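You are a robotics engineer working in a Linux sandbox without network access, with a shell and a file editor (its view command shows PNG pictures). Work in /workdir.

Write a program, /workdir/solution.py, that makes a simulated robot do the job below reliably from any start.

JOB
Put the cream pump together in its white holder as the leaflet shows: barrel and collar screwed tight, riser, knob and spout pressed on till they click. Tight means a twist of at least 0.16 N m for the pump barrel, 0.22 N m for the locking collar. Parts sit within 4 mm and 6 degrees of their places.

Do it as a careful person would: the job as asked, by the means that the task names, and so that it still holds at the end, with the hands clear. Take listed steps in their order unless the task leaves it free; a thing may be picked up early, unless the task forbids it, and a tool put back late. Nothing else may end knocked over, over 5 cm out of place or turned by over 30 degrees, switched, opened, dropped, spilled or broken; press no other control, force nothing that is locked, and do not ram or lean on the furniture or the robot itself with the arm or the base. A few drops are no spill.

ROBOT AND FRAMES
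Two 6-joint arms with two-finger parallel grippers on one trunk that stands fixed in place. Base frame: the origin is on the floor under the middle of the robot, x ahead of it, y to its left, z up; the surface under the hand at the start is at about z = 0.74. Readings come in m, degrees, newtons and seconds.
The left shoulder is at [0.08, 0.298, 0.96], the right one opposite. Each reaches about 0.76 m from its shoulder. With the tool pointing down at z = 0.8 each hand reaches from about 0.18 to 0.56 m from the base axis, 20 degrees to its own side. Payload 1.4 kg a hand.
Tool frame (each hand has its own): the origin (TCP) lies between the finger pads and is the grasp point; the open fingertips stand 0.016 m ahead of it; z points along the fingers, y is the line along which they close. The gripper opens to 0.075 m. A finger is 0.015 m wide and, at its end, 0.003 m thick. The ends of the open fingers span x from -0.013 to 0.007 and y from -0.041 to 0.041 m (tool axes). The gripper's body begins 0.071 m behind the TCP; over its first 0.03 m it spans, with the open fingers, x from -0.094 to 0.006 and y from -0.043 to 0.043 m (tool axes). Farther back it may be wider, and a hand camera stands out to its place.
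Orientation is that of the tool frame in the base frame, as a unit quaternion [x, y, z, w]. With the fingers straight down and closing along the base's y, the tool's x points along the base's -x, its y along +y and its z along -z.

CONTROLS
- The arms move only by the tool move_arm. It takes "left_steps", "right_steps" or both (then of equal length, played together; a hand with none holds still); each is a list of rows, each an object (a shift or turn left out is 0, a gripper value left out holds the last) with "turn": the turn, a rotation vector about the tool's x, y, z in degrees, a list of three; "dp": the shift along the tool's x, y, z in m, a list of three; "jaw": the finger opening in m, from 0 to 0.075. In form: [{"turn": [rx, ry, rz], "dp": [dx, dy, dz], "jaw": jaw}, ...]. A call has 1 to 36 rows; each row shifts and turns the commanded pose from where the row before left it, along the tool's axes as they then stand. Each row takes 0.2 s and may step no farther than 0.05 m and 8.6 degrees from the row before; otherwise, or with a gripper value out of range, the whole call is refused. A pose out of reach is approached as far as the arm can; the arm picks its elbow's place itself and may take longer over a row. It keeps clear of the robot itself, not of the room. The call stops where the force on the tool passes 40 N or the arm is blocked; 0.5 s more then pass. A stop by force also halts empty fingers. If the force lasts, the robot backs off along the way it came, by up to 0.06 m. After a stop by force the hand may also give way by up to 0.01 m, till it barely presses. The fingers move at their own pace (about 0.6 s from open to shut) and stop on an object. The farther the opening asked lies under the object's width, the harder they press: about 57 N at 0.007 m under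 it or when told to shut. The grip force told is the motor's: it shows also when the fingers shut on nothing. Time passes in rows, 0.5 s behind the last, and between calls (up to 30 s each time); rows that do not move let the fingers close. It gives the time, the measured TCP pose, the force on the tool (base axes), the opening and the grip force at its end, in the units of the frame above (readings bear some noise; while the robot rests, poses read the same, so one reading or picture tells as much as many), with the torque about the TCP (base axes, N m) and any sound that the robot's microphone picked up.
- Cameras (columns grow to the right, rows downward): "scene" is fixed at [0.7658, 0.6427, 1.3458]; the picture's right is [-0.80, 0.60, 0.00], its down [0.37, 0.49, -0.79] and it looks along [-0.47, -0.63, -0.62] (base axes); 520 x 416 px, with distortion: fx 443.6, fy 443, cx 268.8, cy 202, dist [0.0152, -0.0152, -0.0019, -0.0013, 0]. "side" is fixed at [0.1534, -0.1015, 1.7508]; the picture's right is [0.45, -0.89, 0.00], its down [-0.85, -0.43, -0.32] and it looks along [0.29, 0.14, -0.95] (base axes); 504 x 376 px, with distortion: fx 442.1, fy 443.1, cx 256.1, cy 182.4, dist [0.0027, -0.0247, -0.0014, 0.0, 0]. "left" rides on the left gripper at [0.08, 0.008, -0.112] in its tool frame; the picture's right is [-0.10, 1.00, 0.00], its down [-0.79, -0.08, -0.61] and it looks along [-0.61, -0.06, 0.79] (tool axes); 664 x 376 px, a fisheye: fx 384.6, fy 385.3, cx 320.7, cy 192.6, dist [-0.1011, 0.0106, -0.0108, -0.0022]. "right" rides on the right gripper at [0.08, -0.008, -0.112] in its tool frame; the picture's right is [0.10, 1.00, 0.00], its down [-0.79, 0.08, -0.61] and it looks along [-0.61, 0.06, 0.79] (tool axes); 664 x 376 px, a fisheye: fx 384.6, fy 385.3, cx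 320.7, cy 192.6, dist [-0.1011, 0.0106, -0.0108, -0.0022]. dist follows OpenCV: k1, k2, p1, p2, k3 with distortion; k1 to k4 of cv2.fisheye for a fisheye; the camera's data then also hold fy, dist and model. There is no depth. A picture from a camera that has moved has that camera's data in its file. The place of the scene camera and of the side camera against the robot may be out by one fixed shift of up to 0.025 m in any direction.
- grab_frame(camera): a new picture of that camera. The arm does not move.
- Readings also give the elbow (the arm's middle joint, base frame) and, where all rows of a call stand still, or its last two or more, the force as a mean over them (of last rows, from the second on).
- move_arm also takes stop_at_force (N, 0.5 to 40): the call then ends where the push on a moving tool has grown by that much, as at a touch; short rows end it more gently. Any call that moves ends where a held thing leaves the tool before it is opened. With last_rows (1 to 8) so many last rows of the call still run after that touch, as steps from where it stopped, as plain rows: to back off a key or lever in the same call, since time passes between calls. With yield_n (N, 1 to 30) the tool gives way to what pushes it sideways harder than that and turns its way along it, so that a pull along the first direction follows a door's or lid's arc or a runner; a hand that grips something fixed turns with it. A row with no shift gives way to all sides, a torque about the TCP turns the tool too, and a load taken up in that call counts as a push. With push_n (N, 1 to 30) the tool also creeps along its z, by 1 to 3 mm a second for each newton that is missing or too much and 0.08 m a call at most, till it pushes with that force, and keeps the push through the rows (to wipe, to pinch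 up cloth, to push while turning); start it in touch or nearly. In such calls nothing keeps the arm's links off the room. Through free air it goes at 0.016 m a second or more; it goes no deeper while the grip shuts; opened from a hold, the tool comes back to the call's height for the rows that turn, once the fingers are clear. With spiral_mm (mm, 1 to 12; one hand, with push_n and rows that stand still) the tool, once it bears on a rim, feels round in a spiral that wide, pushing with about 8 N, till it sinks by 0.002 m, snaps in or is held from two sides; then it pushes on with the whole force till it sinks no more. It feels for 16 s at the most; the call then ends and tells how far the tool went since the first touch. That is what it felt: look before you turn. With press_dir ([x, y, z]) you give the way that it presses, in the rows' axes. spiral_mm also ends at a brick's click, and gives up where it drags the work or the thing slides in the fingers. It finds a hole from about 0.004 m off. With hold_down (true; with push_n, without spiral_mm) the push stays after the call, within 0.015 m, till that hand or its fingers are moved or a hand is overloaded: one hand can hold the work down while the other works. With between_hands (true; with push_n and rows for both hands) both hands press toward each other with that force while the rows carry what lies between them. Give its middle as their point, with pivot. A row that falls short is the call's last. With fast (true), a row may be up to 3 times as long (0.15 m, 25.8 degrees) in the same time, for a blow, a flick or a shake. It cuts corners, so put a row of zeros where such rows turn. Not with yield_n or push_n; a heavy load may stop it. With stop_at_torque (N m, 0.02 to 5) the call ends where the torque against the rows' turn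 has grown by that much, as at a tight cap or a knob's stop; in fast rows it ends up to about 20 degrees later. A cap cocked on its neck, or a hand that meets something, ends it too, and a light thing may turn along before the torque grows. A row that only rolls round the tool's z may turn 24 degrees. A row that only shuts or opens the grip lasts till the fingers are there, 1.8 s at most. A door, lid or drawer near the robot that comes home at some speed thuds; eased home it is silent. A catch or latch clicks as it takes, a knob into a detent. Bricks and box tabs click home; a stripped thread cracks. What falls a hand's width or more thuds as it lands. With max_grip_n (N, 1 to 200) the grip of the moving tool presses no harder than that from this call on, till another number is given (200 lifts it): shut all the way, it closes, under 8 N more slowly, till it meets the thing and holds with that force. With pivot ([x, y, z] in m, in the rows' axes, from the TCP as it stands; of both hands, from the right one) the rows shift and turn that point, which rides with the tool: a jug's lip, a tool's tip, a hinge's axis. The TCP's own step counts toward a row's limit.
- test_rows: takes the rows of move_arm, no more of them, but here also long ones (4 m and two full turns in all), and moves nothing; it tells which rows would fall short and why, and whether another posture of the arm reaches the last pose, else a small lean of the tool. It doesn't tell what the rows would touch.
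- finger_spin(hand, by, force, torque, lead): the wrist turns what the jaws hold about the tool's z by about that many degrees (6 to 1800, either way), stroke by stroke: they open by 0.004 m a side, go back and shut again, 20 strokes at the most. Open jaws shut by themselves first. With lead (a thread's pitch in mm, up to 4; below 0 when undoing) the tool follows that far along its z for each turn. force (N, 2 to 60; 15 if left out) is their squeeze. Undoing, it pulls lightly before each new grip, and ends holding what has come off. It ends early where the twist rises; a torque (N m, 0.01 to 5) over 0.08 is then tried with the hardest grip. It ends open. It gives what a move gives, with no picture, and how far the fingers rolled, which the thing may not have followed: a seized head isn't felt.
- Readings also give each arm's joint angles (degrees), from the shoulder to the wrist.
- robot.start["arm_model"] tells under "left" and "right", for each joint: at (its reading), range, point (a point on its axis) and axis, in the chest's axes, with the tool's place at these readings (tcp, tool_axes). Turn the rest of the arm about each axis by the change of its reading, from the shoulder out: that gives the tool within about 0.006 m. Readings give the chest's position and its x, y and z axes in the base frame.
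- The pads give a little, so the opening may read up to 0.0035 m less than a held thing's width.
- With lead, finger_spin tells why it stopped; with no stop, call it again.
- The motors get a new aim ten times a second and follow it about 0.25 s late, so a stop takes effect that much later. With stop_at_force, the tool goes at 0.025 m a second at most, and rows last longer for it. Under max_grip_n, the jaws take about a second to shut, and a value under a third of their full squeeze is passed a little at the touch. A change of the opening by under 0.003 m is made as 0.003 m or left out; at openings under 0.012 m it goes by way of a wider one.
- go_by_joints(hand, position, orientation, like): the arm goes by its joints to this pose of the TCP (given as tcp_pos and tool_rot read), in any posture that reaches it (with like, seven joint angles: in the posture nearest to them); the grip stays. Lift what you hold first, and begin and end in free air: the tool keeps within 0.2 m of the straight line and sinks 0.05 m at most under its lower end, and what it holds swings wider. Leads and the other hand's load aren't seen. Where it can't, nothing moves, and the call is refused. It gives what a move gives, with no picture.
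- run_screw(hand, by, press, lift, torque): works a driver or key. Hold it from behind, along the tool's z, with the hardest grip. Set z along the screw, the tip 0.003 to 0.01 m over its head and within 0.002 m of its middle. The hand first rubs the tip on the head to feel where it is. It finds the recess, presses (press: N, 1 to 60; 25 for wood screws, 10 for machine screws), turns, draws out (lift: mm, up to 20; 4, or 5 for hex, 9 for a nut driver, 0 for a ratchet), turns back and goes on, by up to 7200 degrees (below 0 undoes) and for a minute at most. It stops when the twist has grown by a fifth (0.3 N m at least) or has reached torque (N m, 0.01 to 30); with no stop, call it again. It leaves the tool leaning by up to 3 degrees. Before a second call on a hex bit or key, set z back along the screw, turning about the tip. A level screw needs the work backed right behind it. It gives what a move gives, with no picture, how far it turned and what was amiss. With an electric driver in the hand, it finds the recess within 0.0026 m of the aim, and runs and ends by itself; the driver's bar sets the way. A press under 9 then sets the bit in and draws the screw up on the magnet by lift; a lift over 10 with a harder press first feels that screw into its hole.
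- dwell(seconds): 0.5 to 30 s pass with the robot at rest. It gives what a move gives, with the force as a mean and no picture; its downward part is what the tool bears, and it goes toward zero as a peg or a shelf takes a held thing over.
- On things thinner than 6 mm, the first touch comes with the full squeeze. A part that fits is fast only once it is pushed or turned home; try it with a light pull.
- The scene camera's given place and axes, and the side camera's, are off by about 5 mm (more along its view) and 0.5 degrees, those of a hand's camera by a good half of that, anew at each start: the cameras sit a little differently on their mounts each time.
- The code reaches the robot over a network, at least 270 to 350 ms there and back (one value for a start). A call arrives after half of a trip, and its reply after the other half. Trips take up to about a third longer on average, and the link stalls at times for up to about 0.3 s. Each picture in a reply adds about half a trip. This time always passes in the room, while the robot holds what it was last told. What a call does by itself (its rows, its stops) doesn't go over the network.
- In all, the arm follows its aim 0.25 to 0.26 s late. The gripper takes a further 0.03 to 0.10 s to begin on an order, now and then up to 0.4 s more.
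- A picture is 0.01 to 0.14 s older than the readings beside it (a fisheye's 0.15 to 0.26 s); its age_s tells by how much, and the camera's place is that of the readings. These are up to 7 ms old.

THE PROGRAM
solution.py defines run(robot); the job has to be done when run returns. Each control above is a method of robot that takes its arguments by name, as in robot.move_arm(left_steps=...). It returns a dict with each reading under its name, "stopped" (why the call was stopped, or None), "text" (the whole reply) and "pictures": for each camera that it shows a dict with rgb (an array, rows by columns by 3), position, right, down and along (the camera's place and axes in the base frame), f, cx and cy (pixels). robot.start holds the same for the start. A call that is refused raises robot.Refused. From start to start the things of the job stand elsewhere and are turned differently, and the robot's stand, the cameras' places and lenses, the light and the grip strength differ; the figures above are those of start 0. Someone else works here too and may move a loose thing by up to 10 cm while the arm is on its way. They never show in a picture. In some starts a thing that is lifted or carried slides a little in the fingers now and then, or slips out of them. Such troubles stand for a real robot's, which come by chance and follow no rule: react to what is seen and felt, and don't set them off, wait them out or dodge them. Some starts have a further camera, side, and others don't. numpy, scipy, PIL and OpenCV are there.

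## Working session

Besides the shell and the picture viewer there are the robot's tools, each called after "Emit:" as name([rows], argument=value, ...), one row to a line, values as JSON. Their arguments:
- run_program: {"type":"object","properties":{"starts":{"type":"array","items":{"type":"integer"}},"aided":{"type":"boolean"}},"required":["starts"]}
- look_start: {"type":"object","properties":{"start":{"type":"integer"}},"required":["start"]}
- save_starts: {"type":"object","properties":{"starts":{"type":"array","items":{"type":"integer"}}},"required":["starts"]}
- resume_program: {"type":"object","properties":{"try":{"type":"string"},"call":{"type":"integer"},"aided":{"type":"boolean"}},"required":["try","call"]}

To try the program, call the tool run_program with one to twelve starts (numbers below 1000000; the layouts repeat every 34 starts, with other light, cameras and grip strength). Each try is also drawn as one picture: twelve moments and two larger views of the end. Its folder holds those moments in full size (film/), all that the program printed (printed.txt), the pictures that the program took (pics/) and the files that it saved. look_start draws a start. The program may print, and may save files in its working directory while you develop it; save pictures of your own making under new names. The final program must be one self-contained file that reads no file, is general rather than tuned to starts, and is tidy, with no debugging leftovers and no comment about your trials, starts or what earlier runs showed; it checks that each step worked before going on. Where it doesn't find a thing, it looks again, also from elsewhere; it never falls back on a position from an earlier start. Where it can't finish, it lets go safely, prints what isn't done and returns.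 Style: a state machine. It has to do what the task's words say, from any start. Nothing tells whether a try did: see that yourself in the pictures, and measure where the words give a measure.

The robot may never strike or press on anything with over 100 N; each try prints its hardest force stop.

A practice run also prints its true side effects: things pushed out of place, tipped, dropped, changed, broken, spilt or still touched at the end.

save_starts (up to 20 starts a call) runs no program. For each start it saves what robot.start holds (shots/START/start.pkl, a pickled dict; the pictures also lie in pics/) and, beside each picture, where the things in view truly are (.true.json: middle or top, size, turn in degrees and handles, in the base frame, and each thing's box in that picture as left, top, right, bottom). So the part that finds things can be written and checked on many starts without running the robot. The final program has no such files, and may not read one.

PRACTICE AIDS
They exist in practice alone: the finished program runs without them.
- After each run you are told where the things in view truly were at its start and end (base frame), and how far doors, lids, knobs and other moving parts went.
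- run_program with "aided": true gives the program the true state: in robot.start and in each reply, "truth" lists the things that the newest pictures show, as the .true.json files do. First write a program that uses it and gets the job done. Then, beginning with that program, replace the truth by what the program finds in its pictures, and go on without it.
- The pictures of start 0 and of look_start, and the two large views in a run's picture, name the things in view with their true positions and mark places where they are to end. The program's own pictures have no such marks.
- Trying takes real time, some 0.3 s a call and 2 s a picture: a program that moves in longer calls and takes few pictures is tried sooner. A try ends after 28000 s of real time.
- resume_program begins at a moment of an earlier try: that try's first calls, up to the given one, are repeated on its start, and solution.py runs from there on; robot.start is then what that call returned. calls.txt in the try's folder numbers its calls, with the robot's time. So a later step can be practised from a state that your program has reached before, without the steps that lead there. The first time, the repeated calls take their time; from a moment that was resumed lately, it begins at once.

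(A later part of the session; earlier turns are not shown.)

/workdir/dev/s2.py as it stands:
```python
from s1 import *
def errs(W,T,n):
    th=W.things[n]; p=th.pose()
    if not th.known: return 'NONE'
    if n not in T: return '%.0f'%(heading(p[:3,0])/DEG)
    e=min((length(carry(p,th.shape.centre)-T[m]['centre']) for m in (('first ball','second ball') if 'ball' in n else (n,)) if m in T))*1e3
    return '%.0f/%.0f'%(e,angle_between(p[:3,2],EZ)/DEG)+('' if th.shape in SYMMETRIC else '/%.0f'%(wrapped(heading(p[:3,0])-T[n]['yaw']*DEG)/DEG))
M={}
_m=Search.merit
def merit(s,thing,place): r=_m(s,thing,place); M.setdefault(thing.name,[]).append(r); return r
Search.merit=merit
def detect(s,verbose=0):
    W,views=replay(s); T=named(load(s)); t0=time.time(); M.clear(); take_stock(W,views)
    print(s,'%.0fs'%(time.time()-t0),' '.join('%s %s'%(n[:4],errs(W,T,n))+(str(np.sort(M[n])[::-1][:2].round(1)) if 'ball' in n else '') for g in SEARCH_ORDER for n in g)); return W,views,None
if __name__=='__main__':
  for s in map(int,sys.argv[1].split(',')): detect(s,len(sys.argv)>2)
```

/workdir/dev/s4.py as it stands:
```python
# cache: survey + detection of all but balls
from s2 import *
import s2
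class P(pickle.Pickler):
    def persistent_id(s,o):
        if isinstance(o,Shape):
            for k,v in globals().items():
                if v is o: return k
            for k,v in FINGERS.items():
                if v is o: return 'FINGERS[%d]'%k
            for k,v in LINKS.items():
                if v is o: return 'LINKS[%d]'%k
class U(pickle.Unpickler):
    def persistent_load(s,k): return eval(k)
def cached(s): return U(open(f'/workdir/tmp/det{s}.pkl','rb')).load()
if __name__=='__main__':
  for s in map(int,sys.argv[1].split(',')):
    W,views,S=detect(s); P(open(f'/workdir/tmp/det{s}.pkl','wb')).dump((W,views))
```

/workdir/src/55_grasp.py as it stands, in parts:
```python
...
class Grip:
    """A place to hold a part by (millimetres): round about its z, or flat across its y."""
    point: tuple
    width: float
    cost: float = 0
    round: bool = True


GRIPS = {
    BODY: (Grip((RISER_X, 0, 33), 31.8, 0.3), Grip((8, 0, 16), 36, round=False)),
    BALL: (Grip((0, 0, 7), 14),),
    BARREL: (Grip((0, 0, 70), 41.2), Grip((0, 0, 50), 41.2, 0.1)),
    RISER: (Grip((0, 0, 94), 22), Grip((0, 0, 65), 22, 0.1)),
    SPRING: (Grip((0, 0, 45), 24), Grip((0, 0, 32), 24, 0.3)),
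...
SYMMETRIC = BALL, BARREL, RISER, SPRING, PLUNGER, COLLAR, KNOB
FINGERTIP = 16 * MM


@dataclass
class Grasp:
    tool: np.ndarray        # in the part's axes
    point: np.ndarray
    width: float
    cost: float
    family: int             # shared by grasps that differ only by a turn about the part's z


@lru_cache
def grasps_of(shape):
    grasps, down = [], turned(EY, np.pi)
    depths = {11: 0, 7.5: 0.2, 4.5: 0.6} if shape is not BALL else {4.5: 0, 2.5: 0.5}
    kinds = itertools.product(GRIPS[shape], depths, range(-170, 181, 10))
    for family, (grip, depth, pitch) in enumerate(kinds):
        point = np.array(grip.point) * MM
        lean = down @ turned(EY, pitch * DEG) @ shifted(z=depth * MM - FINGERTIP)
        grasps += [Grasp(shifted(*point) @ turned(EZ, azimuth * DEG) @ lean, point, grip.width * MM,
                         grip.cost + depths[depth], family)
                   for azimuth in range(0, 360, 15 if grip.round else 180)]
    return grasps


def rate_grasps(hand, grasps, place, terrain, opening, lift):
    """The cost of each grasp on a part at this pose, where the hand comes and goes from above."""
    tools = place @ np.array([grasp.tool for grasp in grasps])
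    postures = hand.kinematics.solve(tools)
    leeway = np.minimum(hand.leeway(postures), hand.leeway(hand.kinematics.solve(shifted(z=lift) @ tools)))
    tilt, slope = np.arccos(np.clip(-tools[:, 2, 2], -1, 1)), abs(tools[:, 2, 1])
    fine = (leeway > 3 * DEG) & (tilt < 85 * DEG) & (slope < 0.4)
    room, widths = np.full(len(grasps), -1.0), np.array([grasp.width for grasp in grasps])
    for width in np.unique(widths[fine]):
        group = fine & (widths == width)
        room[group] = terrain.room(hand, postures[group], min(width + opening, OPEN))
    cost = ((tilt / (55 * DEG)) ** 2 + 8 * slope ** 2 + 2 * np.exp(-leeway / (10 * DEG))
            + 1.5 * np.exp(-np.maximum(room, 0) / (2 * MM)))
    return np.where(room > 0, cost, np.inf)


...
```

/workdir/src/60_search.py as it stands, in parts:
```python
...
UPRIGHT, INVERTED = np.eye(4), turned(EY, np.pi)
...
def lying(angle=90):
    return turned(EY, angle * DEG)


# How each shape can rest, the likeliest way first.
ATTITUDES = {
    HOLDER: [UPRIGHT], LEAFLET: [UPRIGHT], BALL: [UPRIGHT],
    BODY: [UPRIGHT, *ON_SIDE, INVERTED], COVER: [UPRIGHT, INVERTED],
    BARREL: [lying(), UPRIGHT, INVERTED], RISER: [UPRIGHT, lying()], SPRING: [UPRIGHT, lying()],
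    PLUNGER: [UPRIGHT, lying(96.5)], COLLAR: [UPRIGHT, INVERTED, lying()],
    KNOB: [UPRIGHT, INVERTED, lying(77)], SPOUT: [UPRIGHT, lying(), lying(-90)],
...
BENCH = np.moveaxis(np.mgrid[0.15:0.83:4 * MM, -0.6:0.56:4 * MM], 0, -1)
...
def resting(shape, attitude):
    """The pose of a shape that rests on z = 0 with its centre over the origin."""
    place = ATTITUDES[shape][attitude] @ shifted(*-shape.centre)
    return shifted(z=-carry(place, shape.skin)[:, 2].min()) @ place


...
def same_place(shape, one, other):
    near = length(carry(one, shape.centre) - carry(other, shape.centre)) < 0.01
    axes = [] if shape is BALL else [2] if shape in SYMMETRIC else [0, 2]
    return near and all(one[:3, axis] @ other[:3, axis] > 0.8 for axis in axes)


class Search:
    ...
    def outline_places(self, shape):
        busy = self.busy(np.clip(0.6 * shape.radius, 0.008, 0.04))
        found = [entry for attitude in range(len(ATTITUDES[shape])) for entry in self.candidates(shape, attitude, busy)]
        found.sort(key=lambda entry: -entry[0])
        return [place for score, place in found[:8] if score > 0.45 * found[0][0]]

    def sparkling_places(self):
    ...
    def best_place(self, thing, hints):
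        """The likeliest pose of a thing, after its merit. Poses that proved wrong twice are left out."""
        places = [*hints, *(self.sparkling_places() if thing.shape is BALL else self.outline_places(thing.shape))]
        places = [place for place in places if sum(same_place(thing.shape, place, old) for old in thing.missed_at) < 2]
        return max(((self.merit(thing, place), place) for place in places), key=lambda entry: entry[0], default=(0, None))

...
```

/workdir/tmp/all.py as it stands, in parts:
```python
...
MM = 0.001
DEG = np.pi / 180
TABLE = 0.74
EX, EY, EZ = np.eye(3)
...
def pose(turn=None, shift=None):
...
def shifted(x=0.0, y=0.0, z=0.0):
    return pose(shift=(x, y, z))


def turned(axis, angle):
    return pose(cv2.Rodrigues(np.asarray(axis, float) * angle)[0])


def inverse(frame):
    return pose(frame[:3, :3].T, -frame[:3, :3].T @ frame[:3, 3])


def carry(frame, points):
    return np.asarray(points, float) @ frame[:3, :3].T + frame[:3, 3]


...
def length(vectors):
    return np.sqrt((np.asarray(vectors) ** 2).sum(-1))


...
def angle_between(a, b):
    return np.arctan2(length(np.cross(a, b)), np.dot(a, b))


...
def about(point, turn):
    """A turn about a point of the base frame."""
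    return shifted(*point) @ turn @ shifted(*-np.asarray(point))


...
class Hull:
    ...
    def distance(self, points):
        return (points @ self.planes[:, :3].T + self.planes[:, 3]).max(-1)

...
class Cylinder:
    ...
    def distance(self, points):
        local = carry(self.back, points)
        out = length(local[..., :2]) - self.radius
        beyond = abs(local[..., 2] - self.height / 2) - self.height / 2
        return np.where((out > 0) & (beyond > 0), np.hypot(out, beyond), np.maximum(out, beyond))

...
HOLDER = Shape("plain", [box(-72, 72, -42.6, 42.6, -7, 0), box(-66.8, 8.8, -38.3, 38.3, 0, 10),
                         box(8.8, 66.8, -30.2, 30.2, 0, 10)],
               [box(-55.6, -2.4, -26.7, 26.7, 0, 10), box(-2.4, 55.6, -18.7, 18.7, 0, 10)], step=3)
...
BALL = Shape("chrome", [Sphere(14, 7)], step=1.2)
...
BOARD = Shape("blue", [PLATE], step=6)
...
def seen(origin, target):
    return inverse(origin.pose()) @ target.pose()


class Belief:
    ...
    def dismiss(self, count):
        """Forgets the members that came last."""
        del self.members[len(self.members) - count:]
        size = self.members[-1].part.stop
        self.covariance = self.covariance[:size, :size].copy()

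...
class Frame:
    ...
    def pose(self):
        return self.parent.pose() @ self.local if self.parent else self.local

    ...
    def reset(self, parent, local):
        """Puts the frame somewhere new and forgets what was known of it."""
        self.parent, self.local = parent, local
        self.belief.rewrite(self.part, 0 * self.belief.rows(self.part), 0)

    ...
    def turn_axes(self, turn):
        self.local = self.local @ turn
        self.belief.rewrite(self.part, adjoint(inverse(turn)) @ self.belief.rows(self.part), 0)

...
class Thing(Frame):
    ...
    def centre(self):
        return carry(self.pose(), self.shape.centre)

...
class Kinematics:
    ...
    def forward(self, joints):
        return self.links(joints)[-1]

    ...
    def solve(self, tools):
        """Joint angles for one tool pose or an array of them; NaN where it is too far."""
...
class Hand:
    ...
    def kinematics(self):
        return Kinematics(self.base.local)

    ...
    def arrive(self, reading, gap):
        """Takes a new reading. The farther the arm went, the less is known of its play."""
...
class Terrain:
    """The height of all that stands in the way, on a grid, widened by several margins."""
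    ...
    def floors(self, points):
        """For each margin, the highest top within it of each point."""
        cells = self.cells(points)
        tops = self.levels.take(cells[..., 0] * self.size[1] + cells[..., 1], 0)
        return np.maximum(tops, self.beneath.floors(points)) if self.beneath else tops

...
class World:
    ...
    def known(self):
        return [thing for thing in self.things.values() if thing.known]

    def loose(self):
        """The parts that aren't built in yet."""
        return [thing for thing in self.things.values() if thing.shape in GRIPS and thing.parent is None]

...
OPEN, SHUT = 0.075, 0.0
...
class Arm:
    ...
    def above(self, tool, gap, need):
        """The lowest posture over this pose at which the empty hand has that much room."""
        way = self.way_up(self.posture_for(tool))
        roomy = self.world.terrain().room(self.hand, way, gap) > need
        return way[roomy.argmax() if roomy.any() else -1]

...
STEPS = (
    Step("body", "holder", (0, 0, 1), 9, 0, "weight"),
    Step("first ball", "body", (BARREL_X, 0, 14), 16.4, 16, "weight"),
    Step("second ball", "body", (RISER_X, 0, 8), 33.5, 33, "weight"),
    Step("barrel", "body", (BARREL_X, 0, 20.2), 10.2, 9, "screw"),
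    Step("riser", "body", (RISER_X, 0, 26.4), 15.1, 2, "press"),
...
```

```bash
cd /workdir && cat > dev/ed.py <<'E'
def sub(p,*pairs):
    p='/workdir/'+p; s=open(p).read()
    for a,b in pairs:
        assert a in s,(p,a[:60]); s=s.replace(a,b)
    open(p,'w').write(s)
def cut(p,a,b,new):
    "replace from marker a up to (not including) marker b (None = end)"
    p='/workdir/'+p; s=open(p).read(); i=s.index(a); j=s.index(b,i+1) if b else len(s); open(p,'w').write(s[:i]+new+s[j:])
E
cd dev && python - <<'E'
from ed import *
sub('src/60_search.py',('''        places = [*hints, *(self.sparkling_places() if thing.shape is BALL else self.outline_places(thing.shape))]
        places = [place for place in places if sum(same_place(thing.shape, place, old) for old in thing.missed_at) < 2]
''','''        places = self.sparkling_places() if thing.shape is BALL else self.outline_places(thing.shape)
        drift = np.mean([chart.view.camera.pose()[:2, 3] - chart.eye[:2] for chart in self.charts], 0)
        places = [place for place in [*hints, *(shifted(*drift) @ place for place in places)]
                  if sum(same_place(thing.shape, place, old) for old in thing.missed_at) < 2]
'''))
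cut('src/55_grasp.py','def rate_grasps','@lru_cache\ndef camera_rosette','''def rate_grasps(hand, grasps, place, terrain, lift):
    """The cost of each grasp on a part at this pose, where the hand comes and goes from above."""
    tools = place @ np.array([grasp.tool for grasp in grasps])
    postures = hand.kinematics.solve(tools)
    leeway = np.minimum(hand.leeway(postures), hand.leeway(hand.kinematics.solve(shifted(z=lift) @ tools)))
    tilt, slope = np.arccos(np.clip(-tools[:, 2, 2], -1, 1)), abs(tools[:, 2, 1])
    fine = (leeway > 3 * DEG) & (tilt < 85 * DEG) & (slope < 0.4)
    room, openings = np.full(len(grasps), -1.0), np.array([grasp.opening for grasp in grasps])
    for opening in np.unique(openings[fine]):
        group = fine & (openings == opening)
        room[group] = terrain.room(hand, postures[group], opening)
    cost = ((tilt / (55 * DEG)) ** 2 + 8 * slope ** 2 + 2 * np.exp(-leeway / (10 * DEG))
            + 1.5 * np.exp(-np.maximum(room, -3 * MM) / (2 * MM)) + [grasp.cost / 2 for grasp in grasps])
    return np.where(room > -1.5 * MM, cost, np.inf)


''')
sub('src/55_grasp.py',('''    family: int             # shared by grasps that differ only by a turn about the part's z
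''','''    round: bool

    @property
    def opening(self):
        return min(self.width + 0.012, OPEN)
'''),
('''    kinds = itertools.product(GRIPS[shape], depths, range(-170, 181, 10))
    for family, (grip, depth, pitch) in enumerate(kinds):
''','''    for grip, depth, pitch in itertools.product(GRIPS[shape], depths, range(-170, 181, 10)):
'''),
("grip.cost + depths[depth], family)","grip.cost + depths[depth], grip.round)"),
("range(0, 360, 15 if grip.round else 180)]","range(0, 360, 360 // TURNS if grip.round else 180)]"),
('FINGERTIP = 16 * MM\n','FINGERTIP = 16 * MM\nTURNS = 24          # so many grasps in a row differ only by a turn about a round part\'s z\n'))
E
cat > ../src/68_plan.py <<'E'


# ---------------------------------------------------------------------------------------------
# Planning how to bring a part somewhere, if need be by setting it down on the way.
# ---------------------------------------------------------------------------------------------

@dataclass
class Carry:
    """One leg of a part's way: the hand, its grasp, and the part's pose at the end."""
    cost: float
    hand: Hand
    grasp: Grasp
    goal: np.ndarray
    to_seat: bool


class Planner:
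    """A graph whose nodes are poses of one part. Two are linked where one grasp serves in both."""
    LEG = 1.5           # the cost of picking a part up once more

    def __init__(self, world, thing, without=()):
        self.world, self.thing, self.shape = world, thing, thing.shape
        self.hands, self.grasps = list(world.hands.values()), grasps_of(thing.shape)
        self.terrain = world.terrain([thing, *without])
        self.start = self.rate(thing.pose())

    def rate(self, place, lift=0.03):
        """The costs by hand, by grasp, and by the turn about its z that makes no odds to a round part."""
        terrain = Terrain([(self.shape, place)], self.terrain)
        costs = np.array([rate_grasps(hand, self.grasps, place, terrain, lift) for hand in self.hands])
        return costs.reshape(2, -1, TURNS if self.shape in SYMMETRIC else 1)

    def rate_seat(self, step, seat):
        lowest = step.low if step.means == "weight" else 0
        costs = self.rate(seat @ shifted(z=lowest * MM), (step.clear - lowest + 18) * MM)
        if step.means == "screw":
            stroke = (np.isfinite(costs).sum(-1, keepdims=True) - 1) * 360 / TURNS
            costs = costs + np.where(stroke >= 60, 200 / np.maximum(stroke, 1), np.inf)
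        return costs

    def free_spots(self, reach, shunned):
        """Level spots with room for the part, on the table or a board, away from these points."""
        tops, boards = self.terrain.floors(BENCH)[..., 1], [thing for thing in self.world.known() if thing.shape is BOARD]
        span = [thing.centre()[1] for thing in boards]
        usable = (BENCH[..., 0] < 0.6) & (abs(BENCH[..., 1] - np.mean(span)) < np.ptp(span) / 2 + 0.13)
        room = np.max([cv2.distanceTransform(np.uint8(usable & (abs(tops - level) < 2 * MM)), cv2.DIST_L2, 5) * 4 * MM
                       for level in (TABLE, TABLE + 8 * MM)], 0)
        for point in shunned:
            room[length(BENCH - point[:2]) < 0.13] = 0
        scores = np.where(room > reach + 8 * MM, np.minimum(room, reach + 0.05) - 0.2 * abs(BENCH[..., 0] - 0.34), -1)
        spots = []
        while len(spots) < 10 and scores.max() > -1:
            spot = np.unravel_index(scores.argmax(), scores.shape)
            spots.append(np.r_[BENCH[spot], tops[spot]])
            scores[length(BENCH - BENCH[spot]) < 0.09] = -1
        return spots

    def stops(self, attitude, shunned=()):
        """Poses in this attitude at which the part can be left, each with its costs."""
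        place = resting(self.shape, attitude)
        reach = length(carry(place, self.shape.skin)[:, :2]).max()
        yaws = [0] if self.shape in SYMMETRIC and abs(place[2, 2]) > 0.99 else range(0, 360, 45)
        places = [shifted(*spot) @ turned(EZ, yaw * DEG) @ place for spot in self.free_spots(reach, shunned) for yaw in yaws]
        return [(place, self.rate(place)) for place in places]

    def cheapest(self, goals, stops, to_seat):
        """The first leg of the cheapest way to one of the goals."""
        nodes = goals + stops
        costs = np.array([rated.min(-1) for _, rated in nodes])
        costs += np.reshape([length(place[:2, 3] - self.thing.pose()[:2, 3]) for place, _ in nodes], (-1, 1, 1))
        remaining = np.r_[np.zeros(len(goals)), np.full(len(stops), np.inf)]
        for _ in range(3):
            onward = (costs + remaining[:, None, None]).min(0)
            remaining = np.minimum(remaining, (costs + onward).min((1, 2)) + self.LEG)
        totals = self.start.min(-1) + costs + remaining[:, None, None]
        node, hand, kind = np.unravel_index(totals.argmin(), totals.shape)
        first, last = (self.grasps[kind * rated.shape[-1] + rated[hand, kind].argmin()]
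                       for rated in (self.start, nodes[node][1]))
        goal = nodes[node][0] @ last.tool @ inverse(first.tool)
        return Carry(totals.min(), self.hands[hand], first, goal, to_seat and node < len(goals))

    def to_seat(self, step, seat):
        goals, stops = [(seat, self.rate_seat(step, seat))], []
        best = self.cheapest(goals, stops, True)
        if np.isfinite(self.start).any() and np.isfinite(goals[0][1]).any():
            for attitude, place in enumerate(ATTITUDES[self.shape]):
                if best.cost > (5 if attitude == 0 else 11) and place is not INVERTED:
                    stops += self.stops(attitude)
                    best = self.cheapest(goals, stops, True)
        return best

    def aside(self, shunned):
        """The way to any spot away from these points."""
        goals, best = [], None
        for attitude in range(len(ATTITUDES[self.shape])):
            if best is None or best.cost > 8:
                goals += self.stops(attitude, shunned)
                best = self.cheapest(goals, [], False) if goals else None
        return best
E
python - <<'E'
from ed import *
sub('src/60_search.py',("BARREL: [lying(), UPRIGHT, INVERTED]","BARREL: [UPRIGHT, lying(), INVERTED]"),("# How each shape can rest, the likeliest way first.","# How each shape can rest, first as it stands in the pump."))
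E
cat > p1.py <<'E'
"offline plan of all steps on cached worlds"
from s4 import *
def straighten(thing):
    place=thing.pose()
    if thing.shape is BALL: thing.turn_axes(about(BALL.centre, pose(place[:3,:3].T)))
    elif thing.shape in SYMMETRIC: thing.turn_axes(turned(EZ, np.arctan2(-place[2,0], place[2,1])))
def tilt(t): return angle_between(t[:3,2],-EZ)/DEG
for s in map(int,sys.argv[1].split(',')):
    W,views=cached(s); W.belief.dismiss(len(views)); T=W.things; t0=time.time(); out=[]
    for h in W.hands.values(): h.arrive(h.nominal.forward(np.array([10*h.side,-12,108,66,0,0])*DEG),0.075)
    H=T['holder']
    for th in W.loose():
        if (HOLDER.solids[0].distance(carry(seen(H,th),th.shape.skin)*(1,1,0)-0.003*EZ)<-0.003).any():
            straighten(th); c=Planner(W,th).aside([H.centre()]); out.append('[aside %s %.1f]'%(th.name,c.cost)); th.reset(None,c.goal)
    for step in STEPS:
        th=T[step.part]; o=step.part[:4]
        for leg in range(4):
            straighten(th); seat=T[step.base].pose()@shifted(*np.multiply(step.seat,MM)); P=Planner(W,th); c=P.to_seat(step,seat)
            if not np.isfinite(c.cost): o+=' NONE(%d,%d)'%(np.isfinite(P.start).sum(),np.isfinite(P.rate_seat(step,seat)).sum()); break
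            o+=' %s%.1f:%.0f>%.0f'%(c.hand.name[0],c.cost,tilt(th.pose()@c.grasp.tool),tilt(c.goal@c.grasp.tool))
            if c.to_seat: break
            th.reset(None,c.goal)
        th.reset(T[step.base],shifted(*np.multiply(step.seat,MM))); out.append(o)
    print(s,'%.0fs'%(time.time()-t0),' | '.join(out))
E
(python p1.py 1,3,5,7,8,10 > ../tmp/d1.txt 2>&1 &) ; sleep 3; python p1.py 11,14,18,21,24,31 > ../tmp/d2.txt 2>&1; sleep 15; cat ../tmp/d1.txt ../tmp/d2.txt
```

```text
Traceback (most recent call last):
  File "/workdir/dev/p1.py", line 18, in <module>
    straighten(th); seat=T[step.base].pose()@shifted(*np.multiply(step.seat,MM)); P=Planner(W,th); c=P.to_seat(step,seat)
                                                                                                     ~~~~~~~~~^^^^^^^^^^^
  File "/workdir/tmp/all.py", line 1768, in to_seat
    best = self.cheapest(goals, stops, True)
  File "/workdir/tmp/all.py", line 1764, in cheapest
    return Carry(totals.min(), self.hands[hand], first, goal, to_seat and node < len(goals))
TypeError: Carry.__init__() takes 5 positional arguments but 6 were given
Traceback (most recent call last):
  File "/workdir/dev/p1.py", line 18, in <module>
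    straighten(th); seat=T[step.base].pose()@shifted(*np.multiply(step.seat,MM)); P=Planner(W,th); c=P.to_seat(step,seat)
                                                                                                     ~~~~~~~~~^^^^^^^^^^^
  File "/workdir/tmp/all.py", line 1768, in to_seat
    best = self.cheapest(goals, stops, True)
  File "/workdir/tmp/all.py", line 1764, in cheapest
    return Carry(totals.min(), self.hands[hand], first, goal, to_seat and node < len(goals))
TypeError: Carry.__init__() takes 5 positional arguments but 6 were given
```

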